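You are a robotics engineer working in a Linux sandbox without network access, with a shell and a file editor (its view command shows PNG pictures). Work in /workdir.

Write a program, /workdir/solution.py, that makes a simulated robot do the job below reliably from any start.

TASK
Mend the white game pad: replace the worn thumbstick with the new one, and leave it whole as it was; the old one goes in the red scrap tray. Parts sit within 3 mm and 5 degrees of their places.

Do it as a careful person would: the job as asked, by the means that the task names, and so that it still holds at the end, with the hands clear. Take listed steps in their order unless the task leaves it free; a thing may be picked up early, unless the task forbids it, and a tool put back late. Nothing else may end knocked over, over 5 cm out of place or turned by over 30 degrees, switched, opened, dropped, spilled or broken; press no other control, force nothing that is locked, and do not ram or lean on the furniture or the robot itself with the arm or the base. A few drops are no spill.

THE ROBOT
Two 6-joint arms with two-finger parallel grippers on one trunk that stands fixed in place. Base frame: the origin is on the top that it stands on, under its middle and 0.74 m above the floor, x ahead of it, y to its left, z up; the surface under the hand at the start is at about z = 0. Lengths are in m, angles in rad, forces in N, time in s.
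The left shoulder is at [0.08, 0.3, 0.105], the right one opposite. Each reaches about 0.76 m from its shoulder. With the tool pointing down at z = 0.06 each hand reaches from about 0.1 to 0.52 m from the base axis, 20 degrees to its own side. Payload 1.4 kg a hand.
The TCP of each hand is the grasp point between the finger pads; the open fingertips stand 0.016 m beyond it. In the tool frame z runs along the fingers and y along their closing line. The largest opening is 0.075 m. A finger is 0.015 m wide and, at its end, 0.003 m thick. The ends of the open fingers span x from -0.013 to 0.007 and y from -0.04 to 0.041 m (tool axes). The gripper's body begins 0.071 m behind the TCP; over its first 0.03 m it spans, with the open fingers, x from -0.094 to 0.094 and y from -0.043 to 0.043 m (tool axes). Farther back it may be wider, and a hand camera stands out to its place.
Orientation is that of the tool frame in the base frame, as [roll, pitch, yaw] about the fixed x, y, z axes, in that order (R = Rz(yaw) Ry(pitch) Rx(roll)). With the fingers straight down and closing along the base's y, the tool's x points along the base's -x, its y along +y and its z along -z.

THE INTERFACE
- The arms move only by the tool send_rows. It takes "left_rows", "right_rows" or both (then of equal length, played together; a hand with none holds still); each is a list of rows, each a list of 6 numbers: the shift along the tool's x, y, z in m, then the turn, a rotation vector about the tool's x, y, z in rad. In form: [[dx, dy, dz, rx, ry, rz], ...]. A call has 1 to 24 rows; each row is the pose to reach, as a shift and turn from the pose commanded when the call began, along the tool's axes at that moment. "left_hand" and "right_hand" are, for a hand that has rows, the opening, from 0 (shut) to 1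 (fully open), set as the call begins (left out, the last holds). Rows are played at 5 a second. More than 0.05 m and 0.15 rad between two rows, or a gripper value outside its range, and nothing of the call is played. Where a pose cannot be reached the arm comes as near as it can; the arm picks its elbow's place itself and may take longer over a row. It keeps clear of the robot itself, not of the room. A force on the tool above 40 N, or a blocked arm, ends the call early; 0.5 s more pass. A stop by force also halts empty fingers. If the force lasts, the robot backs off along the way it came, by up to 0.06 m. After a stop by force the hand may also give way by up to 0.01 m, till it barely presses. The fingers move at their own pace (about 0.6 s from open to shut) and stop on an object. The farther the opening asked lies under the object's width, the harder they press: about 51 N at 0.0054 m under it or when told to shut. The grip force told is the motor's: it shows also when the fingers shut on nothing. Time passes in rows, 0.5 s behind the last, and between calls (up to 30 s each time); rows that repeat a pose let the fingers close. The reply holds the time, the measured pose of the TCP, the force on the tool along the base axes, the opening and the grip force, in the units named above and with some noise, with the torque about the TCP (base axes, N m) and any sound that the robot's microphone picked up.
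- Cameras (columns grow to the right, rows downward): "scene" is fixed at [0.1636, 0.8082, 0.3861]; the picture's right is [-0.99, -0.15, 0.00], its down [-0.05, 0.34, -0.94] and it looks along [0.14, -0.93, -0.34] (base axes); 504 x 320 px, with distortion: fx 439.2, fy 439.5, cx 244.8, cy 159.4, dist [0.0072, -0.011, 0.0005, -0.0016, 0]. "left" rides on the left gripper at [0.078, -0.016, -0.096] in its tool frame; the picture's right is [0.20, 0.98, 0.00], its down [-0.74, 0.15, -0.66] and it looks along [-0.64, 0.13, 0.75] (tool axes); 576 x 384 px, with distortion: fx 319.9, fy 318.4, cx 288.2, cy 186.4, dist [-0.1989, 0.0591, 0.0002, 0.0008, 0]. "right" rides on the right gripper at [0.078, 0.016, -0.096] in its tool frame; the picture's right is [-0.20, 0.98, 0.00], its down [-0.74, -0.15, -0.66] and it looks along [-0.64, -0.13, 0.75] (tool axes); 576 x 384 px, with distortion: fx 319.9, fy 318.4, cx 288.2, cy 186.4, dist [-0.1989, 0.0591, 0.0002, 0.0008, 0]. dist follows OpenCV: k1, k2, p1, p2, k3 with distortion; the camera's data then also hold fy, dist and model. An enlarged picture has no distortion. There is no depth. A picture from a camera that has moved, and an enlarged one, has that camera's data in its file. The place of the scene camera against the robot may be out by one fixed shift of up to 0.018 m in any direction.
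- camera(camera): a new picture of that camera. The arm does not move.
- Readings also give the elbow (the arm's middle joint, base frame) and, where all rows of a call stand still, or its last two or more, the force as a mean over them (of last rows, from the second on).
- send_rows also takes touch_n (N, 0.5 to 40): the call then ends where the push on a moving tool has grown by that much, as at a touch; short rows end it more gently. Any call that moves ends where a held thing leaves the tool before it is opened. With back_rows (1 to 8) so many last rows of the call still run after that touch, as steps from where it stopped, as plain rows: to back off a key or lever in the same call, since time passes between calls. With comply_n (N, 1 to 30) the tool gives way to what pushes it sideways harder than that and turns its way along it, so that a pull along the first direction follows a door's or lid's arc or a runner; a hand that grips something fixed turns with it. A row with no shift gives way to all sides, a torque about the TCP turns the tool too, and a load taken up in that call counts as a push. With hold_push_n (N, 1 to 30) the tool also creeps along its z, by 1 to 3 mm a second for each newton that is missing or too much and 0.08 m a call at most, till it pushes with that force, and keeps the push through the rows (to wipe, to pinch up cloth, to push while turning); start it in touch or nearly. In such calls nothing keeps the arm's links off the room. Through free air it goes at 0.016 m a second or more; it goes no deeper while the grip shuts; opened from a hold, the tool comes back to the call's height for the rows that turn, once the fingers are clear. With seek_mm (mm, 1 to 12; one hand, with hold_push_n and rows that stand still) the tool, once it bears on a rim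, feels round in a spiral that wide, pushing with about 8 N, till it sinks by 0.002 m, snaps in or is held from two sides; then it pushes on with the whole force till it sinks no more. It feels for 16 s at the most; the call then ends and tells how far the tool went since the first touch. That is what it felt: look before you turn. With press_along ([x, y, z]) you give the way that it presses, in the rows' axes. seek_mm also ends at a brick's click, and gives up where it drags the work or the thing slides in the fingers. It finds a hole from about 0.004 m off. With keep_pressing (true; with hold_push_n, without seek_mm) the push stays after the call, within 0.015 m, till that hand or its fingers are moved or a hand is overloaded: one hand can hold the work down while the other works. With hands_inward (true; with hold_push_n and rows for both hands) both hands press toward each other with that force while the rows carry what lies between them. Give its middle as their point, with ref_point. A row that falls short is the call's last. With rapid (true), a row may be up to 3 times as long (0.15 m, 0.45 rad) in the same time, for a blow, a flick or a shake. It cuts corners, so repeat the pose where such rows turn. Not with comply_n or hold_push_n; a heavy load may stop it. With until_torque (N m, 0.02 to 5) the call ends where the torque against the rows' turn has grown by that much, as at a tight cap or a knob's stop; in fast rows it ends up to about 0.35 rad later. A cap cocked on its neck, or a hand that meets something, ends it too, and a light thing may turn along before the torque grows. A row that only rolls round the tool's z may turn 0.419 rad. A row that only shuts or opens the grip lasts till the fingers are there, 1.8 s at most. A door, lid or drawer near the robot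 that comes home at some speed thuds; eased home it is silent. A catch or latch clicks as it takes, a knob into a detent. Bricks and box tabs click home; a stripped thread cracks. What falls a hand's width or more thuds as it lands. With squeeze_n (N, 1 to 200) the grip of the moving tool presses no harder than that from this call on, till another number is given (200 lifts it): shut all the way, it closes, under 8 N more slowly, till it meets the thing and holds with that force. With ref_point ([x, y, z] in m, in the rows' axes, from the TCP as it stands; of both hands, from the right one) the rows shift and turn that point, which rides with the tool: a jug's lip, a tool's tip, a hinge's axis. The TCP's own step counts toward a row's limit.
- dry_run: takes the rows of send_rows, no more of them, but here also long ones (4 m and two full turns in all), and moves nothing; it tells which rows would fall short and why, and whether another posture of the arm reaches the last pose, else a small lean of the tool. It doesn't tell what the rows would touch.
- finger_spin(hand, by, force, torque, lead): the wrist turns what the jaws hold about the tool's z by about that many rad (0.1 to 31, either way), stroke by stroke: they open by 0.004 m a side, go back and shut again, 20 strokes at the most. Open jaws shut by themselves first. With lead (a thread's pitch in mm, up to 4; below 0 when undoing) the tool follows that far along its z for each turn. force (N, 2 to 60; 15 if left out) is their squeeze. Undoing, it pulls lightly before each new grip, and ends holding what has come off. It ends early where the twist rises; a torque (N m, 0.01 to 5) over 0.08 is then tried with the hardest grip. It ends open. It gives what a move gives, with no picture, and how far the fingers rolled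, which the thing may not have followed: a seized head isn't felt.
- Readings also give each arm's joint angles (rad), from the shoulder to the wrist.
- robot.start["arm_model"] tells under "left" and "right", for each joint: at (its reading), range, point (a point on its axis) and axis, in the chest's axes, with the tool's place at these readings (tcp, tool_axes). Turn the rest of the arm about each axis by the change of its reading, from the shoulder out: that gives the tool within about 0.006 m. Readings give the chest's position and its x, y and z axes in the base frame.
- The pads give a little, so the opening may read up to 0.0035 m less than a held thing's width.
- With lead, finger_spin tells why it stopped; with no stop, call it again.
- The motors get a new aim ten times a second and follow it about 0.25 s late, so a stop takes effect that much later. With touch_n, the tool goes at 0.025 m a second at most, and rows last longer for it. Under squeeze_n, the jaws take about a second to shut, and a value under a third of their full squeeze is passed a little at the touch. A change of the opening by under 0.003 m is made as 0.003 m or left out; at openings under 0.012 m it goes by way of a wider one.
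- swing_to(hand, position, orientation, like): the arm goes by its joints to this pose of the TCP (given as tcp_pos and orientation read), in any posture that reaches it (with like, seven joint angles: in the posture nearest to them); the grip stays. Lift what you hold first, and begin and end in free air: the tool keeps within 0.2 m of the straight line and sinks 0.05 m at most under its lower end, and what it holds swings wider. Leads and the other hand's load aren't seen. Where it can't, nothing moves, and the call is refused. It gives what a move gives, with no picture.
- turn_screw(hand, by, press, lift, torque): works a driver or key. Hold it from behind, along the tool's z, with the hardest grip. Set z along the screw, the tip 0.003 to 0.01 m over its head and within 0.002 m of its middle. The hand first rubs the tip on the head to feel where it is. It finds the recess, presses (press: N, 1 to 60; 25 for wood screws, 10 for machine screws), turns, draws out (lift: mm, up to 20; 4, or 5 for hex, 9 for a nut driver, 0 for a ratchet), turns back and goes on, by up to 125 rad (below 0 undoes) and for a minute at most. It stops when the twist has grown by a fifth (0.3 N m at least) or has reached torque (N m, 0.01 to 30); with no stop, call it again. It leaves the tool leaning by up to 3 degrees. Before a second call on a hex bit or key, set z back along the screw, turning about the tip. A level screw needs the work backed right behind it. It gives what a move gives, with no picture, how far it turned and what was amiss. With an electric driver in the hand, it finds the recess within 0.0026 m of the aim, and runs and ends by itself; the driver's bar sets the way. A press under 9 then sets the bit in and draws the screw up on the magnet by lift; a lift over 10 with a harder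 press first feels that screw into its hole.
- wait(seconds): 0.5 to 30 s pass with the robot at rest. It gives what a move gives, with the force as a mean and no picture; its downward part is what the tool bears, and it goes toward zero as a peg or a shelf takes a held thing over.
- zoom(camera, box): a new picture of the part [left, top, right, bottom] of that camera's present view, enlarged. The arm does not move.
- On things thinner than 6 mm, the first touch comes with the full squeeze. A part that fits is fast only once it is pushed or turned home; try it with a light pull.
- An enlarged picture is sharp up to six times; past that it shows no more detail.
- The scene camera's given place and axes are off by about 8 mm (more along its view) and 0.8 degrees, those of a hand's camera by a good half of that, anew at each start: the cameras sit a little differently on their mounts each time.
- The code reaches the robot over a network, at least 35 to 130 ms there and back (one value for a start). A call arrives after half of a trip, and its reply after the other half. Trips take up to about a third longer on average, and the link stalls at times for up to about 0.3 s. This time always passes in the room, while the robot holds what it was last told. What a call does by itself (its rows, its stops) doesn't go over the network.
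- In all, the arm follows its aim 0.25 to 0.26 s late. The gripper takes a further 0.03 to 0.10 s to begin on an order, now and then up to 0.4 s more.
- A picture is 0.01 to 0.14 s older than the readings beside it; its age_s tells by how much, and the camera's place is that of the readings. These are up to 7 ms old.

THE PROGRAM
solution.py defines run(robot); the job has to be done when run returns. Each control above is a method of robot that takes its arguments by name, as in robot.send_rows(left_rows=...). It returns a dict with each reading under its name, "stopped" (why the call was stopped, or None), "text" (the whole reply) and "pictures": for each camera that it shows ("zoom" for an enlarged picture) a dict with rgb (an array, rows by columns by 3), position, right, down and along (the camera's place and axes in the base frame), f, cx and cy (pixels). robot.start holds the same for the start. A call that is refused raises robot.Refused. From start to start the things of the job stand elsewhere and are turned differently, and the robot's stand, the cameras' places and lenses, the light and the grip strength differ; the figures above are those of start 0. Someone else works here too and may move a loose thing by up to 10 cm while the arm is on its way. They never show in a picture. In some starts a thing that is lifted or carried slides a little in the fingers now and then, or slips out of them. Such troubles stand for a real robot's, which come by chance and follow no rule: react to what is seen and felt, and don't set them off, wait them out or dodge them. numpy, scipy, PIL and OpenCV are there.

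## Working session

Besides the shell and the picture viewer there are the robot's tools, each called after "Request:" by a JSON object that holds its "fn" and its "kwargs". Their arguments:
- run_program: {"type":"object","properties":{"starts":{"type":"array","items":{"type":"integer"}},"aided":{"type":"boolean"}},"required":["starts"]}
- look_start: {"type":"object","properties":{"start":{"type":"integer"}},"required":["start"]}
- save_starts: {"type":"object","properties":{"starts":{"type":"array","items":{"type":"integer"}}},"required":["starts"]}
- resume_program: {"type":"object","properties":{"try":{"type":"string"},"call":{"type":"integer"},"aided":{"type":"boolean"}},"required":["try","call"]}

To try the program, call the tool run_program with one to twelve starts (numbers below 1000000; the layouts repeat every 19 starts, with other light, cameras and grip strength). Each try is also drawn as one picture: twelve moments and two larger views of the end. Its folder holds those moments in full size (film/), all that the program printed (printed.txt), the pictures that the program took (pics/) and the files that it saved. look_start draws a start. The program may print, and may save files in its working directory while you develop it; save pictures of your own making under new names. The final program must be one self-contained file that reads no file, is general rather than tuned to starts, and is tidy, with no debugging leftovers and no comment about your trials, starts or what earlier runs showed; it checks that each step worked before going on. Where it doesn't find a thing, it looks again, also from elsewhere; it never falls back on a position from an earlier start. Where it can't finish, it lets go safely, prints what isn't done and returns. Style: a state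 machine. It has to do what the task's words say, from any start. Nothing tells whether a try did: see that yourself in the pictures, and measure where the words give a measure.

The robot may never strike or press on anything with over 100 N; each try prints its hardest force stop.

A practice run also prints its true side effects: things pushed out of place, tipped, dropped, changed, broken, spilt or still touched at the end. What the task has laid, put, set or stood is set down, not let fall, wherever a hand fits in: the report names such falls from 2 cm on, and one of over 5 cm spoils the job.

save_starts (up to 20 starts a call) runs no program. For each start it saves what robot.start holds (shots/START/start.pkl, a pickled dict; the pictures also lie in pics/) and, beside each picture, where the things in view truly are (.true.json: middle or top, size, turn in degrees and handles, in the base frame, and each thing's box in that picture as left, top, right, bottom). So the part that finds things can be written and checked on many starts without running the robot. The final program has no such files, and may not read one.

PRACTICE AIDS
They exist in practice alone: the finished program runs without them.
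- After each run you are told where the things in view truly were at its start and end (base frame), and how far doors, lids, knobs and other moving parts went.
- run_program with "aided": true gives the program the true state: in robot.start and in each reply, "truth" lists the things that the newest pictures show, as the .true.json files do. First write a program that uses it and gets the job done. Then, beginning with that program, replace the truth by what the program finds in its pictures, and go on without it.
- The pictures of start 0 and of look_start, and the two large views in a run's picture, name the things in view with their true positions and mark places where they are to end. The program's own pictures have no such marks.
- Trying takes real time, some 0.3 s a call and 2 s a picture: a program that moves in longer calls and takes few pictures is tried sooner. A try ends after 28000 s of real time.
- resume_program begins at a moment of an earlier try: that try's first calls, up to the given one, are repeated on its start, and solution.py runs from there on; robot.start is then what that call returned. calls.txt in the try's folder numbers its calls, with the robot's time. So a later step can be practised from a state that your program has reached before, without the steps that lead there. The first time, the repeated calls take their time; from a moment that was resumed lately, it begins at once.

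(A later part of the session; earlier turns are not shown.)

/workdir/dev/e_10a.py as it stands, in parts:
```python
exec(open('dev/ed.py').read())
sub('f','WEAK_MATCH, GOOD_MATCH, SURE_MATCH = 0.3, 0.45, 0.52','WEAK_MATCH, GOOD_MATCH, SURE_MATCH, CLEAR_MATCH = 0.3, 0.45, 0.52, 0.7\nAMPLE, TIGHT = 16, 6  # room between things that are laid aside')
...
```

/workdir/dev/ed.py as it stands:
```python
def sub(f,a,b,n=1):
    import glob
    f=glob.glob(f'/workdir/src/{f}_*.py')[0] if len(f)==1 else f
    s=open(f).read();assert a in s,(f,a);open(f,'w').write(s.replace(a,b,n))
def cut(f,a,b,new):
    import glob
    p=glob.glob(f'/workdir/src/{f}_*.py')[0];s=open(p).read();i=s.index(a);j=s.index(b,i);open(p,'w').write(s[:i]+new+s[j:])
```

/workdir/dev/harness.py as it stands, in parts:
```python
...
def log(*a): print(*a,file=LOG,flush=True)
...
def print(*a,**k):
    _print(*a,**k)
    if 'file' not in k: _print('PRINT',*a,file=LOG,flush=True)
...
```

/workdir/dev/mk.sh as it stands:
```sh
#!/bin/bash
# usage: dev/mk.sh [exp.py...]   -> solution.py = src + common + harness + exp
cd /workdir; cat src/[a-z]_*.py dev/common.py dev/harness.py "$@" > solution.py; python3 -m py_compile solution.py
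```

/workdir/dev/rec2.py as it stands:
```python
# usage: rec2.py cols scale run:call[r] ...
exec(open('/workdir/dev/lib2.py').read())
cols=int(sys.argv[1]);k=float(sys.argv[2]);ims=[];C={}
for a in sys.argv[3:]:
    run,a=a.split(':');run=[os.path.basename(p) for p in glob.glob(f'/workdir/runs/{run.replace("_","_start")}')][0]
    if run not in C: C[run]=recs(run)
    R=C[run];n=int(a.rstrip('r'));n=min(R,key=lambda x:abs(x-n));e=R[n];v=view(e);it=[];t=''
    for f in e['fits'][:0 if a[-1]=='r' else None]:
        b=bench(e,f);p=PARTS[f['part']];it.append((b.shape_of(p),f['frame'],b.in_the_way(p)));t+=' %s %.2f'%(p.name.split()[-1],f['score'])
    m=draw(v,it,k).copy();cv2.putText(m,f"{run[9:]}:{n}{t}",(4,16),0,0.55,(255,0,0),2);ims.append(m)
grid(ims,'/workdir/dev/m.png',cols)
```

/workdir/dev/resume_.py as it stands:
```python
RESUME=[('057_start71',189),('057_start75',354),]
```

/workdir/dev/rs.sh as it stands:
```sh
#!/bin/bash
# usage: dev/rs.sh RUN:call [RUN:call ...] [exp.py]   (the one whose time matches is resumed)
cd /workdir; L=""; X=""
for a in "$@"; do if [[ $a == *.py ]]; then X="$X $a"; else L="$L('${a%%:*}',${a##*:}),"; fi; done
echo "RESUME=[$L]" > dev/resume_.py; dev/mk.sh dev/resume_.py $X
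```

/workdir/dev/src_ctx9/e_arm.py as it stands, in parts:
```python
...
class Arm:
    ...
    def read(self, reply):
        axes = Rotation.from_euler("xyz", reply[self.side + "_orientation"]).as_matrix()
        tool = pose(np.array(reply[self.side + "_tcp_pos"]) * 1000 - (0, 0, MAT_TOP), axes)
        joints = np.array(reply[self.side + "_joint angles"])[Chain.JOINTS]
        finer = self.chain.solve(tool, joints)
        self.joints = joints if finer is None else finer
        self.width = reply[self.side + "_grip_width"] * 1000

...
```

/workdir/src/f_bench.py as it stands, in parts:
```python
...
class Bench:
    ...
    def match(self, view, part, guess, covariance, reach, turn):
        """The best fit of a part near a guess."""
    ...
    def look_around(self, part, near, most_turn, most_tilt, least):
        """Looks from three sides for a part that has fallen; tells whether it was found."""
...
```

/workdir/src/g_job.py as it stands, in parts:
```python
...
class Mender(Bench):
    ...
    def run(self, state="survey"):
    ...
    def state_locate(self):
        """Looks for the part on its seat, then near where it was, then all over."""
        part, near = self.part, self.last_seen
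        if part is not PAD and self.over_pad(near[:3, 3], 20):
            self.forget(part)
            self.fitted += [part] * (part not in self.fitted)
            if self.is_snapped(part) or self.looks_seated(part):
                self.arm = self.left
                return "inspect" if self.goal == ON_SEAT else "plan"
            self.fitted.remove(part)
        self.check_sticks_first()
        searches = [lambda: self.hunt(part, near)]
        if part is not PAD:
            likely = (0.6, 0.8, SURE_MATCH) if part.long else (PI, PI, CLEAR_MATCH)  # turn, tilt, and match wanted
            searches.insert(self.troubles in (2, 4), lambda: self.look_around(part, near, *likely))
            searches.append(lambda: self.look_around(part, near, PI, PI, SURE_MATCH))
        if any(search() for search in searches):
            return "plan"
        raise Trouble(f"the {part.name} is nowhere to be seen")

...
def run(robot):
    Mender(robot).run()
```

```bash
cd /workdir && grep -h "ASKEW" runs/*/log.txt | awk '{print $3}' | sort -n | uniq -c | awk '{printf "%s:%s ", $2, $1}'; echo; for f in $(grep -l "pinch left\|pinch right" runs/*/log.txt); do echo "== $f"; grep -B6 "PLAN_PINCH" $f | grep "ASKEW\|PLAN_PINCH" | cut -c1-130 | tail -6; done 2>/dev/null | tail -150
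```

```text
0.11:1 0.32:1 0.38:3 0.39:3 0.41:3 0.43:2 0.44:1 0.45:2 0.46:3 0.47:2 0.48:3 0.49:3 0.50:1 0.51:3 0.52:2 0.53:8 0.54:3 0.55:1 0.56:6 0.57:6 0.58:8 0.59:8 0.60:4 0.61:6 0.62:1 0.63:6 0.64:3 0.65:1 0.66:2 0.67:4 0.68:2 0.69:5 0.70:5 0.71:3 0.72:5 0.73:8 0.74:17 0.75:11 0.76:2 0.77:9 0.78:1 0.79:1 0.80:2 0.81:5 0.82:1 0.83:1 0.84:2 0.85:1 0.87:2 0.89:1 0.90:1 0.91:6 0.92:6 0.93:9 0.94:7 0.95:4 0.96:2 0.97:1 0.98:1 
== runs/043_start52/log.txt
[232] PLAN_PINCH ('stick bracket', 'aside') t=416 real=454
[242] PLAN_PINCH ('stick bracket', 'aside') t=448 real=493
[245] PLAN_PINCH ('stick bracket', 'aside') t=469 real=500
[256] PLAN_PINCH ('stick bracket', 'aside') t=484 real=540
[259] PLAN_PINCH ('stick bracket', 'aside') t=505 real=543
[270] PLAN_PINCH ('stick bracket', 'aside') t=518 real=578
== runs/044_start54/log.txt
[378] PLAN_PINCH ('stick bracket', 'aside') t=637 real=640
== runs/045_start52/log.txt
   ASKEW #223 0.69 [336.4 117.4   6.6 -31.7  16.8] d [ 1.  -1.1  3.2 -0.6 -0.  -0.3]
   ASKEW #224 0.70 [336.9 116.9   6.5 -31.8  16.9] d [ -0.3  -2.9   7.2 -19.1   6.4  -3.6]
[224] PLAN_PINCH ('stick bracket', 'aside') t=384 real=74
   ASKEW #227 0.72 [335.1 118.1   6.9 -32.1  19.7] d [-2.  -0.1  0.5 -2.9  0.8 -0.2]
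[227] PLAN_PINCH ('stick bracket', 'aside') t=433 real=82
== runs/046_start54/log.txt
   ASKEW #587 0.89 [266.4 314.4   4.   28.2  42.9] d [-3.1  7.   3.  17.7  3.6 -0.7]
[587] PLAN_PINCH ('lock cap', 'onto its seat') t=1209 real=827
   ASKEW #592 0.94 [268.1 313.2   5.8  27.6  63.1] d [ 0.   0.2  1.6 17.9 10.9 -3.9]
[592] PLAN_PINCH ('lock cap', 'onto its seat') t=1228 real=837
   ASKEW #597 0.84 [267.3 316.9   6.5  28.3  88.7] d [ 1.3  2.5 -2.7 24.6  7.3 -0.1]
[597] PLAN_PINCH ('lock cap', 'onto its seat') t=1239 real=849
== runs/047_start54/log.txt
   ASKEW #497 0.71 [269.1 309.3   5.2 -38.4  53.8] d [-0.5 -0.7  2.8 -4.1 32.6 -2. ]
[497] PLAN_PINCH ('lock cap', 'onto its seat') t=928 real=405
   ASKEW #501 0.75 [269.1 314.3   7.3 -38.1  71.3] d [-3.2  4.  -1.8  3.1 17.2  0.3]
[501] PLAN_PINCH ('lock cap', 'onto its seat') t=937 real=414
   ASKEW #504 0.74 [269.  313.3   6.2 -37.9  72.7] d [ 1.1 -1.   0.2 -0.   1.5  0. ]
[504] PLAN_PINCH ('lock cap', 'onto its seat') t=943 real=419
== runs/048_start54/log.txt
   ASKEW #394 0.98 [274.5 304.5   6.5 -29.2  88.7] d [ 5.6 -1.3  2.1 -0.4 -1.7  0.5]
   ASKEW #395 0.97 [274.5 304.5   6.5 -41.2  88.7] d [ 8.8 -1.   3.9 -2.5 -4.1  0.7]
   ASKEW #396 0.77 [269.6 310.4   4.6 -33.   45.1] d [-2.3  1.9  1.7 -0.6 -0.7  0.7]
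[396] PLAN_PINCH ('lock cap', 'onto its seat') t=662 real=29
== runs/049_start30/log.txt
[274] PLAN_PINCH ('sound thumbstick', 'aside') t=643 real=1230
   ASKEW #285 0.70 [ 284.9   85.5   46.5 -129.6  153.6] d [-1.5 -3.   5.  -5.9 12.2 -0.2]
   ASKEW #286 0.71 [266.   93.   87.6 -45.9 137.3] d [-5.8  1.3 -3.7 -0.4 -3.2  0.3]
[286] PLAN_PINCH ('sound thumbstick', 'aside') t=735 real=1392
   ASKEW #290 0.66 [279.5  83.7  94.5 -12.4 161. ] d [-16.8   0.3   6.   -7.9  23.8   0.4]
[290] PLAN_PINCH ('sound thumbstick', 'aside') t=804 real=1415
== runs/057_start76/log.txt
   ASKEW #263 0.81 [293.4  93.8  40.3 -48.7 155.8] d [ 0.7  1.7 -2.4 14.5 13.5 -4.2]
   ASKEW #264 0.81 [293.5  94.   40.5 -43.2 156.6] d [ 0.4  0.9  6.3 11.   7.1 -3.1]
[264] PLAN_PINCH ('sound thumbstick', 'aside') t=690 real=1481
   ASKEW #275 0.75 [ 288.8   95.9   40.2 -123.1  154.9] d [ 0.5 -0.5  8.9 -7.6  9.6  0.1]
   ASKEW #276 0.63 [ 334.2   66.5   35.1 -155.9  137.2] d [ 0.6 -4.3 24.5  4.7 19.5  0.8]
[276] PLAN_PINCH ('sound thumbstick', 'aside') t=777 real=1634
== runs/067_start71/log.txt
   ASKEW #261 0.93 [278.3 299.4   0.9 -34.9   1.8] d [ 0.3  0.5  4.3  0.2 -2.   0.2]
   ASKEW #262 0.61 [281.  298.4   5.6 -30.3  60.9] d [ 5.   1.1  3.5  5.  -5.5 -0. ]
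[263] PLAN_PINCH ('lock cap', 'onto its seat') t=445 real=242
== runs/069_start78/log.txt
   ASKEW #335 0.71 [382.2 296.1   0.3 -33.9   0.5] d [-2.9 -0.5  2.8 -0.2  0.3  0.2]
[336] PLAN_PINCH ('stick bracket', 'aside') t=606 real=1160
== runs/069_start80/log.txt
   ASKEW #532 0.11 [294.8 130.5  29.9  56.7  99.5] d [  1.8  12.7 -17.9  25.2 -13.8  -1.5]
   ASKEW #533 0.49 [281.6 102.9  18.2  18.5  81.9] d [-30.8   9.7 -17.4  27.   23.5   1.7]
[533] PLAN_PINCH ('direction cross', 'onto its seat') t=1216 real=2050
   ASKEW #561 0.57 [274.1 116.8  11.6  34.4 103.9] d [ 3.9  1.6  0.2  0.3 -0.3 -5. ]
   ASKEW #562 0.56 [277.1 120.6  13.1 -11.  103.8] d [ 3.9  4.8  0.4  0.5 -0.2 -6.2]
[562] PLAN_PINCH ('direction cross', 'onto its seat') t=1432 real=2467
```

```bash
cd /workdir && cat > dev/e_10b.py <<'EOF'
exec(open('dev/ed.py').read())
sub('g','''            searches.insert(self.troubles in (2, 4), lambda: self.look_around(part, near, *likely))
''','''            searches.append(lambda: self.look_around(part, near, *likely))
            if self.troubles % 2:  # the two take turns to be first, in case one of them is deceived
                searches.reverse()
''')
sub('g','"""Looks for the part on its seat, then near where it was, then all over."""','"""Looks for the part on its seat, near where it was, and all over."""')
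EOF
python3 dev/e_10b.py && cat > dev/x_stop3.py <<'EOF'
def main(m,state):
    m.steps=m.steps[:1]
    Mender.state_finish=lambda s:None
    m.run(state)
EOF
dev/rs.sh 069_start78:313 069_start80:459 069_start88:386 dev/x_stop3.py; ls runs | tail -3
```

```text
069_start87
069_start88
069_start89
```

Request:
{"fn": "resume_program", "kwargs": {"try": "069_start78", "call": 313}}

```text
start 78: the program ran to its end; ended at 709 s after 67 calls; force stops 0; side effects: none; picture: runs/070_start78/film.png
truly, at the start (base frame, m): game pad body middle [0.354, 0.169, 0.029], turned -81.0 degrees; thumbstick middle [0.225, -0.095, 0.027], turned -90.0 degrees; thumbstick middle [0.373, 0.146, 0.041], turned -81.0 degrees; stick bracket middle [0.374, 0.172, 0.029], turned -81.0 degrees; face plate middle [0.376, 0.172, 0.033], turned -81.0 degrees; direction cross middle [0.377, 0.224, 0.051], turned -81.0 degrees; button disc middle [0.393, 0.123, 0.052], turned -81.0 degrees; worn thumbstick middle [0.365, 0.197, 0.041], turned -81.0 degrees; red scrap tray middle [0.305, -0.19, 0.019], turned -90.0 degrees; beige work mat middle [0.305, 0.065, 0.003], turned -90.0 degrees; white usb plug middle [0.386, 0.55, 0.006], turned -180.0 degrees; white usb plug middle [0.424, 0.55, 0.006], turned 180.0 degrees; black video plug middle [0.349, 0.55, 0.006], turned 180.0 degrees; blue usb plug middle [0.461, 0.55, 0.006], turned -180.0 degrees; blue usb plug middle [0.499, 0.55, 0.006], turned 180.0 degrees; game pad leaflet middle [0.619, -0.033, 0.133], turned -83.0 degrees
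truly, at the end (base frame, m): game pad body middle [0.315, 0.053, 0.029], turned -33.0 degrees; thumbstick middle [0.301, 0.08, 0.041], turned -33.0 degrees; thumbstick middle [0.344, 0.052, 0.041], turned -33.0 degrees; stick bracket middle [0.326, 0.07, 0.029], turned -34.0 degrees; lock cap middle [0.275, 0.305, 0.011], turned -33.0 degrees; face plate middle [0.367, 0.194, 0.019], turned -32.0 degrees; direction cross middle [0.255, 0.186, 0.011], turned -33.0 degrees; button disc middle [0.325, 0.284, 0.011], turned -33.0 degrees; worn thumbstick middle [0.304, -0.192, 0.031], turned 0.0 degrees; red scrap tray top [0.305, -0.19, 0.01], turned -90.0 degrees; beige work mat middle [0.305, 0.065, 0.003], turned -90.0 degrees; red scrap tray middle [0.305, -0.19, 0.019], turned -90.0 degrees; game pad leaflet middle [0.619, -0.033, 0.133], turned -83.0 degrees
Trouble in state 'carry': the left arm was stopped: stopped in row 6 (left hand): the held thing left the tool; the commanded pose is now the measured one
Done: stick bracket aside
Done: sound thumbstick checked
Done: new thumbstick checked
Done: stick bracket onto its seat
```

Request:
{"fn": "resume_program", "kwargs": {"try": "069_start80", "call": 459}}

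```text
start 80: the program ran to its end; ended at 1038 s after 79 calls; force stops 0; side effects: none; picture: runs/071_start80/film.png
truly, at the start (base frame, m): game pad body middle [0.404, 0.133, 0.029], turned -43.0 degrees; thumbstick middle [0.275, -0.145, 0.027], turned -90.0 degrees; thumbstick middle [0.433, 0.127, 0.041], turned -43.0 degrees; stick bracket middle [0.417, 0.148, 0.029], turned -43.0 degrees; face plate middle [0.419, 0.15, 0.033], turned -43.0 degrees; direction cross middle [0.387, 0.191, 0.051], turned -43.0 degrees; button disc middle [0.463, 0.122, 0.052], turned -43.0 degrees; worn thumbstick middle [0.395, 0.162, 0.041], turned -43.0 degrees; red scrap tray top [0.355, -0.24, 0.01], turned -90.0 degrees; red scrap tray middle [0.355, -0.24, 0.019], turned -90.0 degrees; black video plug middle [0.399, 0.5, 0.006], turned 180.0 degrees; black video plug middle [0.361, 0.5, 0.006], turned -180.0 degrees; white usb plug middle [0.436, 0.5, 0.006], turned -180.0 degrees; yellow network plug middle [0.324, 0.498, 0.007], turned 180.0 degrees; white usb plug middle [0.474, 0.5, 0.006], turned 180.0 degrees; blue usb plug middle [0.511, 0.5, 0.006], turned -180.0 degrees
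truly, at the end (base frame, m): game pad body middle [0.322, 0.062, 0.029], turned -36.0 degrees; thumbstick middle [0.311, 0.09, 0.041], turned -36.0 degrees; thumbstick middle [0.353, 0.059, 0.041], turned -37.0 degrees; stick bracket middle [0.335, 0.078, 0.029], turned -36.0 degrees; face plate middle [0.336, 0.08, 0.033], turned -37.0 degrees; direction cross middle [0.3, 0.118, 0.051], turned -36.0 degrees; button disc middle [0.283, 0.249, 0.011], turned -35.0 degrees; worn thumbstick middle [0.351, -0.237, 0.031], turned -93.0 degrees; red scrap tray top [0.355, -0.24, 0.01], turned -90.0 degrees; beige work mat middle [0.355, 0.015, 0.003], turned -90.0 degrees; red scrap tray middle [0.355, -0.24, 0.019], turned -90.0 degrees; game pad leaflet middle [0.659, -0.053, 0.133], turned -85.0 degrees; yellow network plug middle [0.286, 0.498, 0.007], turned -180.0 degrees; yellow network plug middle [0.324, 0.498, 0.007], turned 180.0 degrees; green audio plug middle [0.249, 0.498, 0.006], turned 180.0 degrees; black video plug middle [0.361, 0.5, 0.006], turned -180.0 degrees
Trouble in state 'grasp': the direction cross is not where it was
Trouble in state 'plan_pinch': the fingers cannot get at the direction cross
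Done: direction cross onto its seat
```

Request:
{"fn": "resume_program", "kwargs": {"try": "069_start88", "call": 386}}

```text
start 88: the program ran to its end; ended at 995 s after 143 calls; force stops 0; side effects: none; picture: runs/072_start88/film.png
truly, at the start (base frame, m): game pad body middle [0.369, 0.054, 0.029], turned -74.0 degrees; thumbstick middle [0.225, -0.045, 0.027], turned -90.0 degrees; thumbstick middle [0.391, 0.034, 0.041], turned -74.0 degrees; face plate middle [0.39, 0.06, 0.033], turned -74.0 degrees; direction cross middle [0.385, 0.112, 0.051], turned -74.0 degrees; button disc middle [0.413, 0.014, 0.052], turned -74.0 degrees; worn thumbstick middle [0.377, 0.084, 0.041], turned -74.0 degrees; red scrap tray top [0.305, -0.14, 0.01], turned -90.0 degrees; red scrap tray middle [0.305, -0.14, 0.019], turned -90.0 degrees; beige work mat middle [0.305, 0.115, 0.003], turned -90.0 degrees; blue usb plug middle [0.461, 0.6, 0.006], turned -180.0 degrees; blue usb plug middle [0.499, 0.6, 0.006], turned 180.0 degrees; yellow network plug middle [0.274, 0.598, 0.007], turned 180.0 degrees; game pad leaflet middle [0.631, 0.018, 0.133], turned -77.0 degrees; yellow network plug middle [0.236, 0.598, 0.007], turned -180.0 degrees; green audio plug middle [0.199, 0.598, 0.006], turned 180.0 degrees
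truly, at the end (base frame, m): game pad body middle [0.376, 0.081, 0.029], turned -2.0 degrees; thumbstick middle [0.351, 0.098, 0.041], turned -2.0 degrees; thumbstick middle [0.403, 0.096, 0.041], turned -2.0 degrees; stick bracket middle [0.378, 0.101, 0.029], turned -2.0 degrees; face plate middle [0.377, 0.104, 0.034], turned -2.0 degrees; direction cross middle [0.291, 0.227, 0.011], turned -64.0 degrees; button disc middle [0.303, 0.263, 0.011], turned -40.0 degrees; worn thumbstick middle [0.307, -0.14, 0.031], turned -4.0 degrees; red scrap tray top [0.305, -0.14, 0.01], turned -90.0 degrees; red scrap tray middle [0.305, -0.14, 0.019], turned -90.0 degrees; beige work mat middle [0.305, 0.115, 0.003], turned -90.0 degrees; white usb plug middle [0.424, 0.6, 0.006], turned 180.0 degrees; blue usb plug middle [0.461, 0.6, 0.006], turned -180.0 degrees; blue usb plug middle [0.499, 0.6, 0.006], turned 180.0 degrees; green audio plug middle [0.161, 0.598, 0.006], turned -180.0 degrees; game pad leaflet middle [0.631, 0.018, 0.133], turned -77.0 degrees
Trouble in state 'press': the left arm cannot reach [370. 106.  76.]
Trouble in state 'press': the left arm cannot reach [370. 106.  76.]
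Trouble in state 'press': the left arm cannot reach [370. 107.  76.]
Trouble in state 'press': the left arm cannot reach [369. 107.  76.]
Trouble in state 'press': the left arm cannot reach [370. 107.  76.]
Trouble in state 'press': the left arm cannot reach [370. 107.  76.]
Not done: face plate onto its seat
```

```bash
cd /workdir && for r in 070_start78 071_start80 072_start88; do python3 dev/lg.py $r 0 2000 | cut -c1-900; done
```

```text
070_start78
 c313 <call 314 send_rows [] stopped in row 6 (left hand): the held thing left the tool; the commanded pose is now the measured one> <PRINT Trouble in state 'carry': the left arm was stopped: stopped in row 6 (left hand): the held thing left the tool; the commanded pose is > RECOVER314 
[331] stick bracket aside: 
[331] sound thumbstick checked: <OFF sound thumbstick [1.3 -0.4 0.4]> 
[334] new thumbstick checked: <OFF new thumbstick [0.2 -0.5 0.3]> 
[338] stick bracket onto its seat: g340 c348 f353 <OFF stick bracket [0.6 -1.4 0.3]> landx12
[380] None None: 
071_start80
 g459 (#461 cross 0.02) (#462 cross 0.29) <PRINT Trouble in state 'grasp': the direction cross is not where it was> RECOVER462 landx1
[486] direction cross onto its seat: <PRINT Trouble in state 'plan_pinch': the fingers cannot get at the direction cross> RECOVER486 (#492 cross 0.07) <OFF direction cross [inf inf inf]> 
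[495] direction cross onto its seat: g497 c505 f510 <OFF direction cross [0.2 0. 0.5]> p522 <call 532 send_rows ['heard: snap'] None> <OFF direction cross [0.2 -0.1 0.5]> landx5
[538] None None: 
072_start88
 c386 (#390 pad 0.34) (#393 pad 0.19) (#394 pad 0.27) (#395 pad 0.18) (#396 pad 0.14) (#400 pad 0.16) (#401 pad 0.15) (#402 pad 0.1) (#403 pad 0.22) (#407 pad 0.25) (#408 pad 0.16) (#409 pad 0.15) (#410 pad 0.14) (#413 pad 0.11) (#414 pad 0.11) (#415 pad 0.14) (#416 pad 0.12) (#420 pad 0.16) (#421 pad 0.08) (#422 pad 0.11) (#423 pad 0.17) (#428 pad 0.16) (#429 pad 0.15) (#430 pad 0.21) (#433 pad 0.2) (#434 pad 0.14) (#435 pad 0.12) (#436 pad 0.12) (#441 pad 0.24) (#442 pad 0.26) (#443 pad 0.26) c446 (#449 pad 0.48) (#450 pad 0.52) f450 <OFF face plate [0.3 0.3 0.6]> p484 <PRINT Trouble in state 'press': the left arm cannot reach [370. 106. 76.]> RECOVER484 <OFF face plate [0.7 -0. 0.7]> <OFF face plate [0.3 0.2 0.7]> p493 <PRINT Trouble in state 'press': the left arm cannot reach [370. 106. 76.]> RECOVER493 <OFF face plate [0.3 0.1 0.6]> <OFF face plate [0.3 0.2 0.6]> p501 <PRINT Trouble
```

```bash
cd /workdir && python3 dev/lg.py 072_start88 0 2000 -v | cut -c1-200 | head -70; python3 dev/rec2.py 3 1 072_88:389 072_88:390 072_88:393 072_88:400 072_88:407 072_88:449
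```

```text
072_start88
resumed ('069_start88', 386)
[386] CARRY t=654
INHAND plate 0.72 [-0. -0.3 -0.1 -0.1 0.1 0.1]
#390 l pad 0.34 len 17 d [-4.9 -2.9 6.1 -0.1 -0.5 1.4]
#393 l pad 0.19 len 37 d [-2.8 14.1 -4.2 0.1 0.4 10.8]
#394 l pad 0.27 len 23 d [-1.2 -1.5 -2.6 0.1 0.3 1.2]
#395 l pad 0.18 len 46 d [-4.7 -5.2 5.2 -0.5 -0.5 5.3]
#396 l pad 0.14 len 58 d [-3.5 -6.3 -4.6 -0.3 -0.5 9.7]
#400 l pad 0.16 len 89 d [-1.8 -8.3 9.5 -1. 1.3 -3.9]
#401 l pad 0.15 len 97 d [-0.6 -13.2 2.9 -0.4 1. -3.7]
#402 l pad 0.10 len 98 d [1.2 1.2 -0.3 -0. 0.1 0.6]
#403 l pad 0.22 len 46 d [8.9 6.1 -6. -0.7 0.5 2.9]
#407 l pad 0.25 len 26 d [-5.9 5.5 -6.5 0.7 1.1 -6.2]
#408 l pad 0.16 len 46 d [7.4 1.4 -3.2 -0.2 0.4 -5.6]
#409 l pad 0.15 len 45 d [-4. -3.5 1. -0.3 -0.1 -10.3]
#410 l pad 0.14 len 34 d [3.1 2.4 1.7 -0.1 -0.2 0.4]
#413 l pad 0.11 len 49 d [7.4 -9.3 -2.1 -1.2 -0.8 4.2]
#414 l pad 0.11 len 58 d [-7. -3.1 6.5 0.5 1.1 0.3]
#415 l pad 0.14 len 54 d [3. 6.6 8.9 -0.7 -0.1 0.8]
#416 l pad 0.12 len 36 d [4.8 -1.7 -3.4 -0.3 -1. -1.1]
#420 l pad 0.16 len 22 d [2. -6.1 1. -0.6 0.1 6.1]
#421 l pad 0.08 len 55 d [0.1 8.3 -5.7 1.2 -0.6 2.6]
#422 l pad 0.11 len 42 d [-5.9 5.7 -9.2 0.1 1.4 2.]
#423 l pad 0.17 len 25 d [-10.1 -12.2 4.1 -1.8 0.9 -13.2]
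#427 l pad 0.73 len 42 d [-8. 3.6 -0.5 0.5 0.9 2.3]
#428 l pad 0.16 len 81 d [5.7 2. -7.3 -0.7 0.7 -0.3]
#429 l pad 0.15 len 73 d [5.4 -0.1 4.8 -0.5 0.2 -8.5]
#430 l pad 0.21 len 82 d [2.3 -1.8 -3.3 0.4 -0.4 10.4]
#433 l pad 0.20 len 46 d [0.4 3.5 0.5 0.8 -0.1 -1.7]
#434 l pad 0.14 len 53 d [-1.6 0.5 -0.6 0. -0.2 4.7]
#435 l pad 0.12 len 36 d [0.4 1.6 -1.8 -1.3 0.2 -1.2]
#436 l pad 0.12 len 34 d [-2.5 1.1 2.4 0.1 0.4 -1.5]
#440 l pad 0.61 len 58 d [-3.7 -1.4 -0.5 -0.2 0.6 1.4]
#441 l pad 0.24 len 59 d [5.2 2.6 -8.9 -1. 0.7 6.5]
#442 l pad 0.26 len 51 d [13.3 10.8 -2.5 -0.2 -0.2 0.9]
#443 l pad 0.26 len 60 d [6.6 -5.7 -3.3 -0.5 0.6 -4.5]
#446 l pad 0.65 len 73 d [-4.8 3.8 0.8 0.2 0.9 2.1]
[446] CARRY t=878
#448 l plate 0.56 len 86 d [2.8 0.1 2.6 -0.3 -9.2 0.7]
INHAND plate 0.42 [2.8 0.1 -0.4 -0.3 -9.2 0.7]
#449 l pad 0.48 len 29 d [-12. -14.2 -1.2 -0.2 -0.1 0.2]
#450 l pad 0.52 len 27 d [-0.2 0.2 -0.3 -0. -0.1 -0.]
[450] FIT t=897
land [0.4 0.6 1.9 -0.3 0.4 0.1] lead [-11. 21. 13. -19. -24. -15.]
land [-1.3 -0.6 1.1 0.1 -0.2 0.1] lead [-11. 20. 13. -16. -24. -14.]
land [-0.1 0.1 1.2 -0.2 -0.2 0.1] lead [-11. 21. 11. -14. -25. -14.]
INHAND plate 0.80 [0.6 -0.2 1. 0.1 -1.4 -0.3]
#455 l pad 0.64 len 19 d [-1.5 0.1 -0.9 0.3 0.3 -0.5]
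MEASURE [2.8 -0.4 21.4 -0.5 -2.6 0.1]
land [-0.3 -0.3 -2.4 0.4 -0.3 0.] lead [-11. 23. 12. -14. -24. -14.]
INHAND plate 0.79 [0. -0. 0.1 -0. -0.1 -0.]
#458 l pad 0.65 len 19 d [-0.2 0.2 0.2 0.1 0.1 -0.1]
MEASURE [2. -1.1 22.8 -0.9 -1.2 0.1]
land [0.4 -0.5 -2.5 0.1 -0.4 0.1] lead [-12. 26. 12. -15. -25. -14.]
land [0.3 0.4 1.5 -0.1 0.4 -0.] lead [-11. 23. 13. -16. -24. -14.]
INHAND plate 0.80 [-0. -0. 0. -0. 0. 0.]
#462 l pad 0.65 len 21 d [-0.6 0.2 -0.2 0.1 0. 0.1]
MEASURE [0.7 -0.3 19.3 -0.5 -0.4 -0.]
from z 56.8
dip 13.1 z 43.0 [-3.2 1.4 1.4]
INHAND plate 0.86 [0. -0. 0. 0. -0. -0.]
#465 l pad 0.61 len 27 d [-0.3 0.3 -0.3 0.1 0. -0.]
MEASURE [-1.3 0.8 5.9 0.4 1.3 -0.1]
land [-0.2 0.7 6.9 -0.5 1. 0.1] lead [-11. 17. 13. -16. -24. -12.]
land [-0.6 -0.2 5. -0.3 0.3 -0.3] lead [-12. 13. 10. -12. -25. -15.]
land [0.2 -0.1 -3. 0.4 -0.3 0.1] lead [-11. 17. 10. -12. -23. -14.]
land [1.1 0.2 -3.9 0.1 -0.2 0.2] lead [-11. 21. 11. -15. -23. -13.]
land [0.3 -0.4 -2.1 0.1 -0.3 0.2] lead [-11. 23. 11. -16. -23. -12.]
INHAND plate 0.82 [-0. 0.1 0. -0.1 -0. 0.1]
```

View /workdir/dev/m.png

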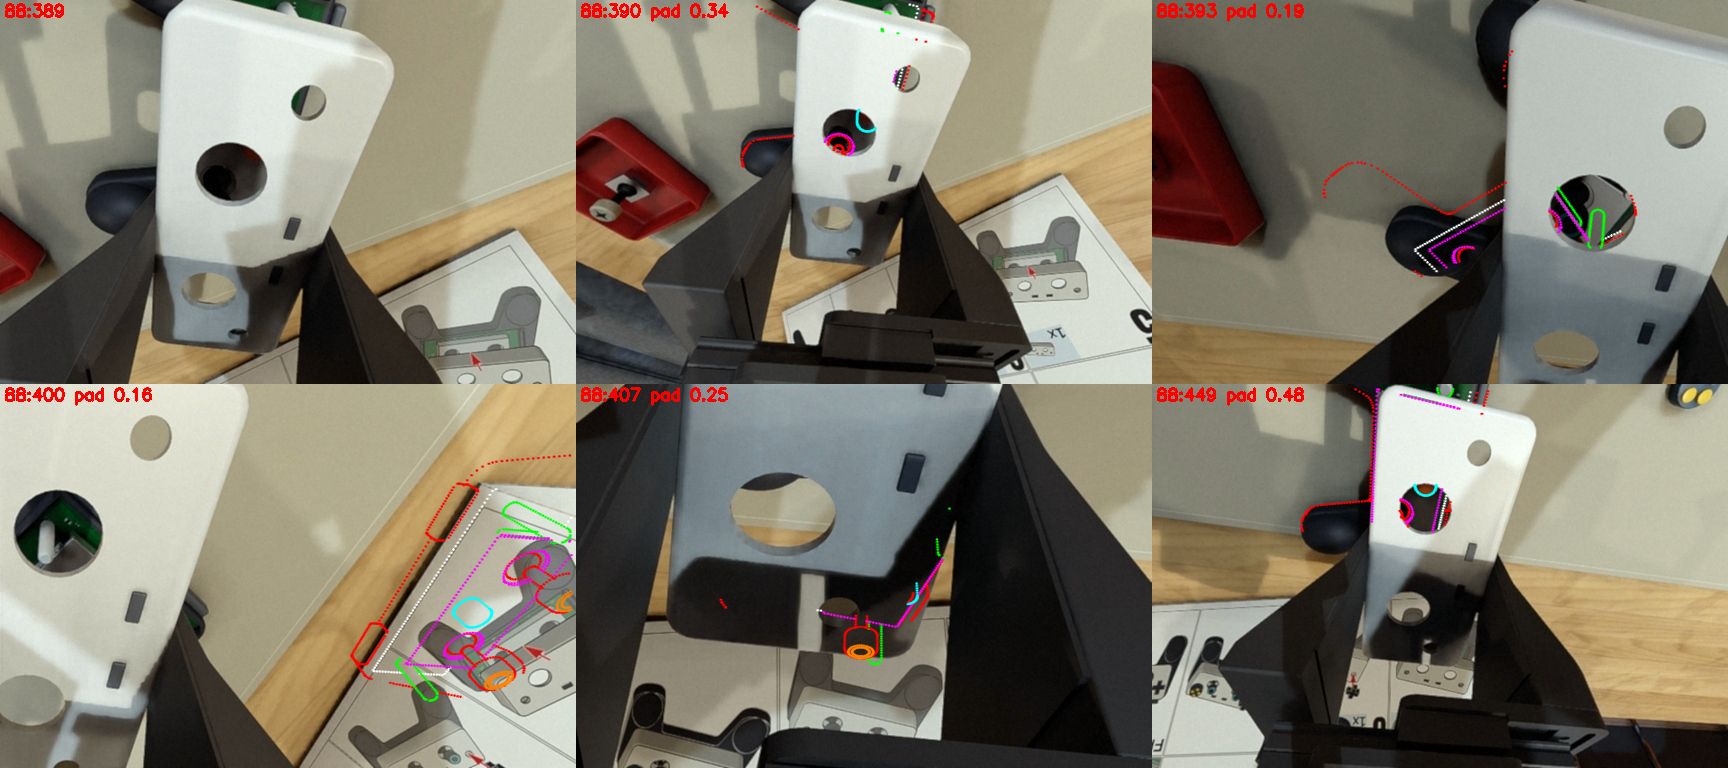

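```bash
cd /workdir && cat > dev/t70.py <<'EOF'
import glob,re
for f in sorted(glob.glob('runs/0[456]*_start*/log.txt')):
    L=open(f).read().split('\n')
    for i,l in enumerate(L):
        if re.match(r'\[\d+\] CARRY',l) and "face plate', 'onto" in l:
            out=[]
            for m in L[i+1:i+60]:
                if re.match(r'\[\d+\] (RELEASE|RECOVER|SET_DOWN|CARRY)',m): break
                g=re.match(r'\s+#\d+ l pad ([\d.]+) len (\d+) d \[(.*)\]',m)
                if g:
                    d=[float(x) for x in g[3].split()]
                    out.append('%s/%s/%.0f'%(g[1],g[2],sum(x*x for x in d[:3])**.5))
            if out: print(f[5:16],' '.join(out[:7]))
EOF
python3 dev/t70.py; cat src/d_view.py
```

```text
040_start22 0.60/15/4 0.57/21/1 0.65/21/1 0.66/23/1 0.58/22/1 0.62/26/1
040_start24 0.64/15/3 0.66/21/1 0.68/20/0 0.66/22/0 0.60/22/1 0.61/22/0 0.62/27/0
040_start25 0.68/15/2 0.73/20/0 0.66/25/1 0.66/21/1 0.64/27/1
040_start26 0.69/17/2 0.79/22/1 0.78/20/0 0.70/25/0 0.70/24/0 0.69/30/0
040_start27 0.71/16/2 0.72/21/1 0.72/20/0 0.68/24/1 0.69/21/0 0.69/21/0 0.66/28/1
040_start32 0.66/16/4 0.72/20/1 0.72/20/0 0.68/26/0 0.72/22/0 0.64/29/0
041_start33 0.70/18/3 0.76/21/1 0.69/25/0 0.68/21/0 0.67/29/0
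041_start35 0.65/16/4 0.71/21/1 0.68/20/0 0.66/24/1 0.69/22/0 0.61/28/0
041_start36 0.61/18/1 0.72/21/1 0.69/21/0 0.67/25/0 0.64/24/0 0.59/29/1
041_start37 0.66/16/4 0.74/20/1 0.70/22/0 0.70/25/1 0.70/23/0 0.65/29/0
041_start38 0.67/20/5 0.71/21/1 0.74/22/1 0.71/25/0 0.68/23/1 0.64/29/0
041_start42 0.63/14/3 0.67/21/1 0.73/19/0 0.63/22/0 0.65/23/0 0.62/23/0 0.62/28/1
041_start49 0.63/16/3 0.63/21/1 0.63/19/0 0.62/23/1 0.64/22/1 0.62/26/1
041_start50 0.69/18/6 0.71/22/1 0.71/21/1 0.73/22/2 0.68/22/0 0.65/29/0
042_start33 0.70/15/3 0.74/21/2 0.75/21/0 0.72/22/0 0.67/27/0 0.67/23/1 0.66/28/0
042_start39 0.68/18/4 0.78/22/1 0.66/28/0 0.74/23/0 0.68/31/0
042_start47 0.67/17/1 0.67/19/0 0.61/25/0 0.71/22/0 0.63/28/0
042_start48 0.56/19/6 0.67/22/2 0.70/21/1 0.70/21/0 0.64/27/1 0.68/23/0 0.63/29/1
042_start49 0.69/15/4 0.66/21/2 0.68/20/0 0.62/25/0 0.62/20/1 0.58/21/0 0.62/28/1
042_start51 0.69/17/3 0.69/20/1 0.71/19/0 0.61/26/1 0.65/22/1 0.66/21/0 0.63/28/0
042_start53 0.72/15/4 0.70/19/1 0.73/21/1 0.72/19/1 0.61/26/1 0.69/23/1 0.68/23/0
042_start55 0.62/15/2 0.65/21/1 0.61/20/0 0.66/18/1 0.60/25/0 0.60/25/0 0.59/29/0
042_start56 0.65/16/5 0.67/21/1 0.67/20/0 0.64/26/1 0.69/24/0 0.70/23/1 0.59/30/1
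049_start19 0.68/18/6 0.70/22/1 0.70/22/0 0.65/28/1 0.66/22/1 0.63/31/1
049_start20 0.73/17/2 0.74/22/1 0.65/29/0 0.75/24/0 0.67/30/0
049_start21 0.67/18/3 0.74/20/1 0.76/18/0 0.65/26/1 0.65/20/1 0.67/28/1
049_start29 0.66/16/2 0.72/22/1 0.71/21/0 0.67/28/1 0.67/25/1 0.65/30/1
049_start34 0.64/14/4 0.66/20/1 0.68/20/0 0.64/24/1 0.63/20/0 0.62/28/0
049_start40 0.68/14/2 0.74/18/2 0.75/18/0 0.64/26/0 0.69/21/0 0.65/28/1
049_start41 0.67/16/2 0.75/21/1 0.74/20/0 0.64/27/0 0.67/23/0 0.63/29/1
049_start43 0.74/17/2 0.72/20/1 0.71/20/0 0.64/26/1 0.62/22/1 0.64/28/1
049_start44 0.71/15/2 0.67/20/0 0.61/26/0 0.63/22/1 0.61/29/1
049_start45 0.67/16/2 0.73/21/1 0.74/21/0 0.64/28/0 0.69/22/0 0.69/22/0 0.69/30/0
050_start23 0.67/16/3 0.72/21/2 0.69/20/0 0.70/21/2 0.60/27/3 0.63/23/1 0.59/21/0
050_start30 0.73/16/3 0.73/20/1 0.72/20/0 0.65/25/1 0.70/22/1 0.70/22/0 0.65/28/1
050_start43 0.63/17/3 0.72/21/1 0.71/20/0 0.62/26/0 0.68/23/0 0.63/24/0 0.62/28/1
050_start58 0.68/15/1 0.70/22/1 0.70/21/0 0.62/28/1 0.67/22/1 0.63/30/1
050_start59 0.65/19/6 0.72/22/0 0.70/20/0 0.71/25/1 0.71/24/1 0.69/22/0 0.66/30/1
050_start60 0.69/16/3 0.77/20/1 0.68/26/1 0.67/22/0 0.65/28/0
050_start62 0.68/15/3 0.76/19/1 0.65/25/0 0.64/19/0 0.65/28/1
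050_start63 0.73/18/4 0.78/23/1 0.74/22/0 0.68/28/1 0.74/24/1 0.74/22/0 0.69/31/0
050_start64 0.62/15/3 0.72/20/2 0.74/20/0 0.63/25/1 0.64/21/1 0.63/21/0 0.65/28/0
050_start65 0.64/20/5 0.69/19/1 0.70/19/0 0.61/26/0 0.70/20/0 0.60/29/1
057_start66 0.72/16/4 0.68/22/2 0.70/20/0 0.65/26/0 0.67/21/0 0.65/28/1
057_start67 0.72/17/2 0.73/20/1 0.74/20/0 0.66/25/0 0.70/22/1 0.67/29/1
057_start68 0.71/20/6 0.72/21/4 0.71/18/3 0.75/21/0 0.62/27/0 0.69/21/0 0.65/29/1
057_start69 0.70/16/5 0.72/21/1 0.73/20/0 0.58/27/1 0.62/24/0 0.58/23/1 0.61/23/0
057_start70 0.71/15/3 0.71/20/1 0.61/27/1 0.68/22/1 0.64/29/0
057_start71 0.63/19/4 0.65/21/1 0.66/20/0 0.60/27/0 0.69/22/0 0.59/29/0
057_start72 0.72/16/4 0.71/21/1 0.70/20/0 0.66/26/0 0.74/24/0 0.65/29/0
057_start73 0.64/15/2 0.69/23/1 0.71/22/0 0.64/29/1 0.69/25/0 0.66/23/1 0.62/30/0
057_start74 0.60/15/3 0.66/20/0 0.60/25/0 0.61/20/0 0.63/28/0
057_start77 0.71/16/3 0.72/21/1 0.67/22/0 0.65/27/1 0.70/23/0 0.65/29/0
069_start79 0.57/16/2 0.64/15/0 0.75/21/1 0.77/20/1 0.64/26/0 0.67/22/0 0.67/29/1
069_start80 0.72/17/5 0.70/17/0 0.79/20/1 0.77/21/0 0.64/27/1 0.68/21/1 0.64/29/1
069_start81 0.61/14/4 0.56/13/0 0.70/20/1 0.74/19/0 0.66/25/0 0.63/22/1 0.64/21/0
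069_start82 0.67/16/2 0.68/15/0 0.76/20/1 0.73/21/0 0.66/26/1 0.73/23/1 0.68/28/1
069_start83 0.65/15/2 0.60/15/1 0.65/20/1 0.68/20/0 0.67/20/0 0.68/19/0 0.60/25/0
069_start84 0.65/14/3 0.62/13/1 0.74/19/1 0.75/18/0 0.68/24/0 0.65/19/1 0.67/28/1
069_start85 0.74/16/3 0.72/16/0 0.73/21/1 0.69/23/1 0.62/24/1 0.61/22/0 0.58/29/0
069_start86 0.72/20/7 0.71/19/0 0.75/21/1 0.64/27/0 0.64/22/0 0.63/30/1
069_start87 0.62/15/2 0.61/15/0 0.65/19/2 0.66/20/0 0.60/25/1 0.63/22/0 0.60/28/1
069_start88 0.36/17/9 0.29/24/2 0.08/63/6 0.08/78/4 0.15/54/10 0.27/38/8 0.16/52/11
069_start88 0.27/22/43 0.16/88/17 0.12/82/17 0.13/65/4 0.15/32/18 0.58/27/5 0.25/39/3
069_start88 0.67/25/14
069_start88 0.54/16/3 0.53/16/1 0.68/20/2 0.70/19/0 0.62/27/1 0.66/21/1 0.63/20/0
069_start89 0.60/17/4 0.60/17/0 0.65/21/1 0.68/20/0 0.62/26/0 0.64/22/0 0.59/29/0
# --------------------------------------------------------------------------
# Pictures, and fitting edge models to them.
# --------------------------------------------------------------------------
# How the colour changes from outside to inside of an edge, by look (R, G, B).
CONTRASTS = np.array([(0, 0, 0), (-.33, -.34, -.33), (.33, .34, .33), (-.9, .7, .6), (.6, .5, -1.),
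                      (-1., -.2, .7), (.9, -.45, -.75), (-.5, .1, -.5), (1., -.7, -.5)])


class View:
    """An enlarged (so undistorted) picture with its camera's pose in some frame."""

    def __init__(self, picture, camera, cover=()):
        self.rgb = picture["rgb"]
        self.image = cv2.GaussianBlur(self.rgb.astype(np.float32), (0, 0), 0.8)
        self.focal = float(picture["f"])
        self.centre = np.array([picture["cx"], picture["cy"]], float) - 0.5
        self.size = np.array(self.rgb.shape[1::-1])
        self.camera = camera
        self.cover = cover  # convex bodies in front, in the camera's frame

    def project(self, local):
        return local[..., :2] / np.maximum(local[..., 2:], 1.0) * self.focal + self.centre

    def pixels(self, points):
        return self.project(apply(inv(self.camera), points))

    def rays(self, pixels):
        pixels = np.asarray(pixels, float)
        local = np.concatenate([(pixels - self.centre) / self.focal, np.ones_like(pixels[..., :1])], -1)
        return unit(local @ self.camera[:3, :3].T)

    def on_level(self, pixels, z):
        rays = self.rays(pixels)
        return self.camera[:3, 3] + rays * (z - self.camera[2, 3]) / np.minimum(rays[..., 2:], -1e-3)

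    def spans(self, local, margin):
        """Which points (camera frame) lie in the picture."""
        pixels = self.project(local)
        return ((pixels > margin) & (pixels < self.size - 1 - margin)).all(1) & (local[:, 2] > 20)

    def shows(self, local):
        """Which points (camera frame) lie in the picture and not behind the fingers."""
        seen = self.spans(local, 4)
        for planes in (body.equations - (0, 0, 0, 1.0) for body in self.cover):
            slope = local @ planes[:, :3].T
            limit = -planes[:, 3] / np.where(np.abs(slope) < 1e-9, 1e-9, slope)
            enter = np.where(slope < 0, limit, 0).max(1)
            leave = np.where(slope >= 0, limit, 1).min(1).clip(None, 1)
            seen &= enter >= leave
        return seen

    def sample(self, pixels, image=None):
        pixels = np.ascontiguousarray(pixels, np.float32)
        return cv2.remap(self.image if image is None else image, pixels, None, cv2.INTER_LINEAR,
                         borderMode=cv2.BORDER_REPLICATE)


class Trace:
    """The contour of a shape as one view should show it."""

    def __init__(self, view, shape, frame, others=None):
        self.view = view
        eye = view.camera[:3, 3]
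        index, looks = shape.contour(apply(inv(frame), eye))
        points = shape.edges[index, :3]
        keep = view.shows(apply(inv(view.camera) @ frame, points))
        if others is not None:
            keep &= ~others.hides(apply(frame, points), eye)
        self.index, self.looks = index[keep], looks[keep]
        self.edges = shape.edges[self.index]
        into = inv(view.camera) @ frame
        points = self.edges[:, :3]
        self.local = apply(into, points)
        self.pixels = self.view.project(self.local)
        along = self.view.project(apply(into, points + 0.1 * self.edges[:, 3:6])) - self.pixels
        out = self.view.project(apply(into, points + 0.1 * self.edges[:, 12:15])) - self.pixels
        normals = unit(along[:, ::-1] * (1, -1))
        self.normals = normals * np.where(np.sum(normals * out, 1) < 0, -1, 1)[:, None]
        self.lengths = np.minimum(np.linalg.norm(along, axis=1) * 10 * self.edges[:, 15], 12)
        # A contour that runs all one way, as of a thing seen edge on, counts for little.
        least, most = np.linalg.eigvalsh(self.normals.T @ (self.normals * self.lengths[:, None]))
        shown = self.edges[:, 15].sum() / max(shape.edges[index, 15].sum(), 1e-6)
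        self.share = shown * min(4 * least / (most + 1e-6), 1)

    def jacobian(self, frame):
        """Change of each piece's place along its normal with a twist in the shape's frame."""
        depth = self.local[:, 2:]
        gradient = np.c_[self.normals, -np.sum(self.normals * self.local[:, :2] / depth, 1)]
        gradient = (gradient * self.view.focal / depth) @ (inv(self.view.camera) @ frame)[:3, :3]
        return np.c_[gradient, np.cross(self.edges[:, :3], gradient)]

    def responses(self, reach):
        """Edge strength across each piece, raw and as a share of the brightness there."""
        steps = np.arange(-reach - 2, reach + 3)
        across = self.pixels[:, None] + self.normals[:, None] * steps[:, None]
        side = self.normals[:, None, ::-1] * (1.3, -1.3)
        colours = sum(self.view.sample(across + k * side) for k in (-1, 0, 1)) / 3
        change = (colours[:, :-2] - colours[:, 2:]) / 2
        raw = np.where((self.looks == ANY)[:, None], np.sqrt(np.mean(change ** 2, 2)),
                       np.einsum("nkc,nc->nk", change, CONTRASTS[self.looks]))
        shaded = np.isin(self.looks, (ORANGE, BLUE))  # in deep shade these are just dark
        raw[shaded] = np.maximum(raw[shaded], 0.5 * change[shaded] @ CONTRASTS[DARK])
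        return raw, raw / (colours[:, 1:-1].mean(2) + 45)

    def measure(self, reach):
        """Offset of the likeliest edge from each piece, and how clear that edge is (0 to 1)."""
        raw, share = self.responses(reach)
        before, middle, after = raw[:, :-2], raw[:, 1:-1], raw[:, 2:]
        steps = np.arange(-reach, reach + 1)
        clear = np.tanh(np.maximum(share[:, 1:-1] - 0.006, 0) / 0.06)
        clear *= (middle >= before) & (middle > after)
        best = np.argmax(clear * np.exp(-0.7 * (steps / reach) ** 2), 1)
        pick = np.arange(len(best)), best
        bend = np.minimum(before[pick] - 2 * middle[pick] + after[pick], -1e-6)
        fine = np.clip((before[pick] - after[pick]) / (2 * bend), -0.5, 0.5)
        return steps[best] + fine, clear[pick]


class Fit:
    """A fitted pose, its covariance, how much of its contour shows, and how well the picture bears that out."""

    def __init__(self, frame, covariance, share=0.0, score=0.0):
        self.frame, self.covariance, self.share, self.score = frame, covariance, share, score
        self.proof = score * min(share / 0.7, 1)


def best(fits):
    return max(fits, key=lambda fit: fit.score, default=Fit(None, None))


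def refine(view, shape, frame, centre, covariance, others=None):
    """Moves a shape's pose onto the edges in a view; the covariance holds it near `centre`."""
    prior = np.linalg.inv(covariance)
    for reach in (10, 7, 5, 3, 3, 2):
        trace = Trace(view, shape, frame, others)
        if len(trace.index) < 12:
            return Fit(frame, covariance)
        offsets, clear = trace.measure(reach)
        slopes, lengths = trace.jacobian(frame), trace.lengths
        drift, step = twist(inv(centre) @ frame), np.zeros(6)
        for scale in (0.6, 0.45, 0.3, 0.3):
            error = (offsets - slopes @ step) / (scale * reach)
            weight = clear * lengths / 12 / (1 + error ** 2) ** 2 / max(0.3 * reach, 1.2) ** 2
            normal = slopes.T @ (slopes * weight[:, None]) + prior
            step = np.linalg.solve(normal, slopes.T @ (offsets * weight) - prior @ drift)
        frame = frame @ from_twist(step)
    support = np.minimum(clear * 2, 1) * np.exp(-((offsets - slopes @ step) / 1.3) ** 2)
    return Fit(frame, np.linalg.inv(normal), trace.share, support @ lengths / lengths.sum())


def edge_maps(view, shrink):
    """Coarse edge strength along x and y for every look."""
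    small = cv2.resize(view.image, None, fx=1 / shrink, fy=1 / shrink, interpolation=cv2.INTER_AREA)
    small = cv2.GaussianBlur(small, (0, 0), 0.7)
    level = small.mean(2, keepdims=True) + 45
    slopes = [cv2.Sobel(small, cv2.CV_32F, *order, scale=-1 / 8) / level for order in ((1, 0), (0, 1))]
    contrasts = np.vstack([CONTRASTS[LIGHT], CONTRASTS[1:]]).astype(np.float32)
    maps = np.stack([s @ contrasts.T for s in slopes], -1)
    strength = np.linalg.norm(maps, axis=-1, keepdims=True) + 1e-6
    free = np.ones(small.shape[:2], np.uint8)
    for body in view.cover:
        cv2.fillConvexPoly(free, cv2.convexHull(np.int32(view.project(body.points) / shrink)), 0)
    return maps / strength * np.tanh(np.maximum(strength - 0.008, 0) / 0.08) * free[..., None, None]


def search(view, shape, frames, reach, others=None, shrink=3, keep=3):
    """Slides each pose across the picture by up to `reach` mm; the best matches first."""
    border = 70
    maps = np.pad(edge_maps(view, shrink), ((border, border + 1), (border, border + 1), (0, 0), (0, 0)))
    maps = np.ascontiguousarray(maps.transpose(2, 3, 0, 1))
    shape, found = shape.thinned(1600), []
    for frame in frames:
        trace = Trace(view, shape, frame, others)
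        if len(trace.index) < 12:
            continue
        pick = np.unique(np.linspace(0, len(trace.index) - 1, 130).astype(int))
        depth = np.median(trace.local[:, 2])
        span = int(np.clip(reach * view.focal / depth / shrink, 1, border))
        u, v = np.round((trace.pixels[pick] + 0.5) / shrink - 0.5).astype(int).T + border - span
        looks, normals = trace.looks[pick], trace.normals[pick].astype(np.float32)
        windows = np.lib.stride_tricks.sliding_window_view(maps, (2 * span + 1,) * 2, (2, 3))[looks, :, v, u]
        match = np.einsum("nk,nkij->nij", normals, windows)
        match = np.where((looks == ANY)[:, None, None], 0.7 * match * match, match * np.abs(match.clip(-0.5)))
        score = match.sum(0) / (len(pick) + 15) * min(trace.share / 0.7, 1)
        v, u = np.unravel_index(np.argmax(score), score.shape)
        slide = np.array([u - span, v - span, 0]) * shrink * depth / view.focal
        found.append((score[v, u], shifted(frame, view.camera[:3, :3] @ slide)))
    return [frame for _, frame in sorted(found, key=lambda item: -item[0])[:keep]]
```

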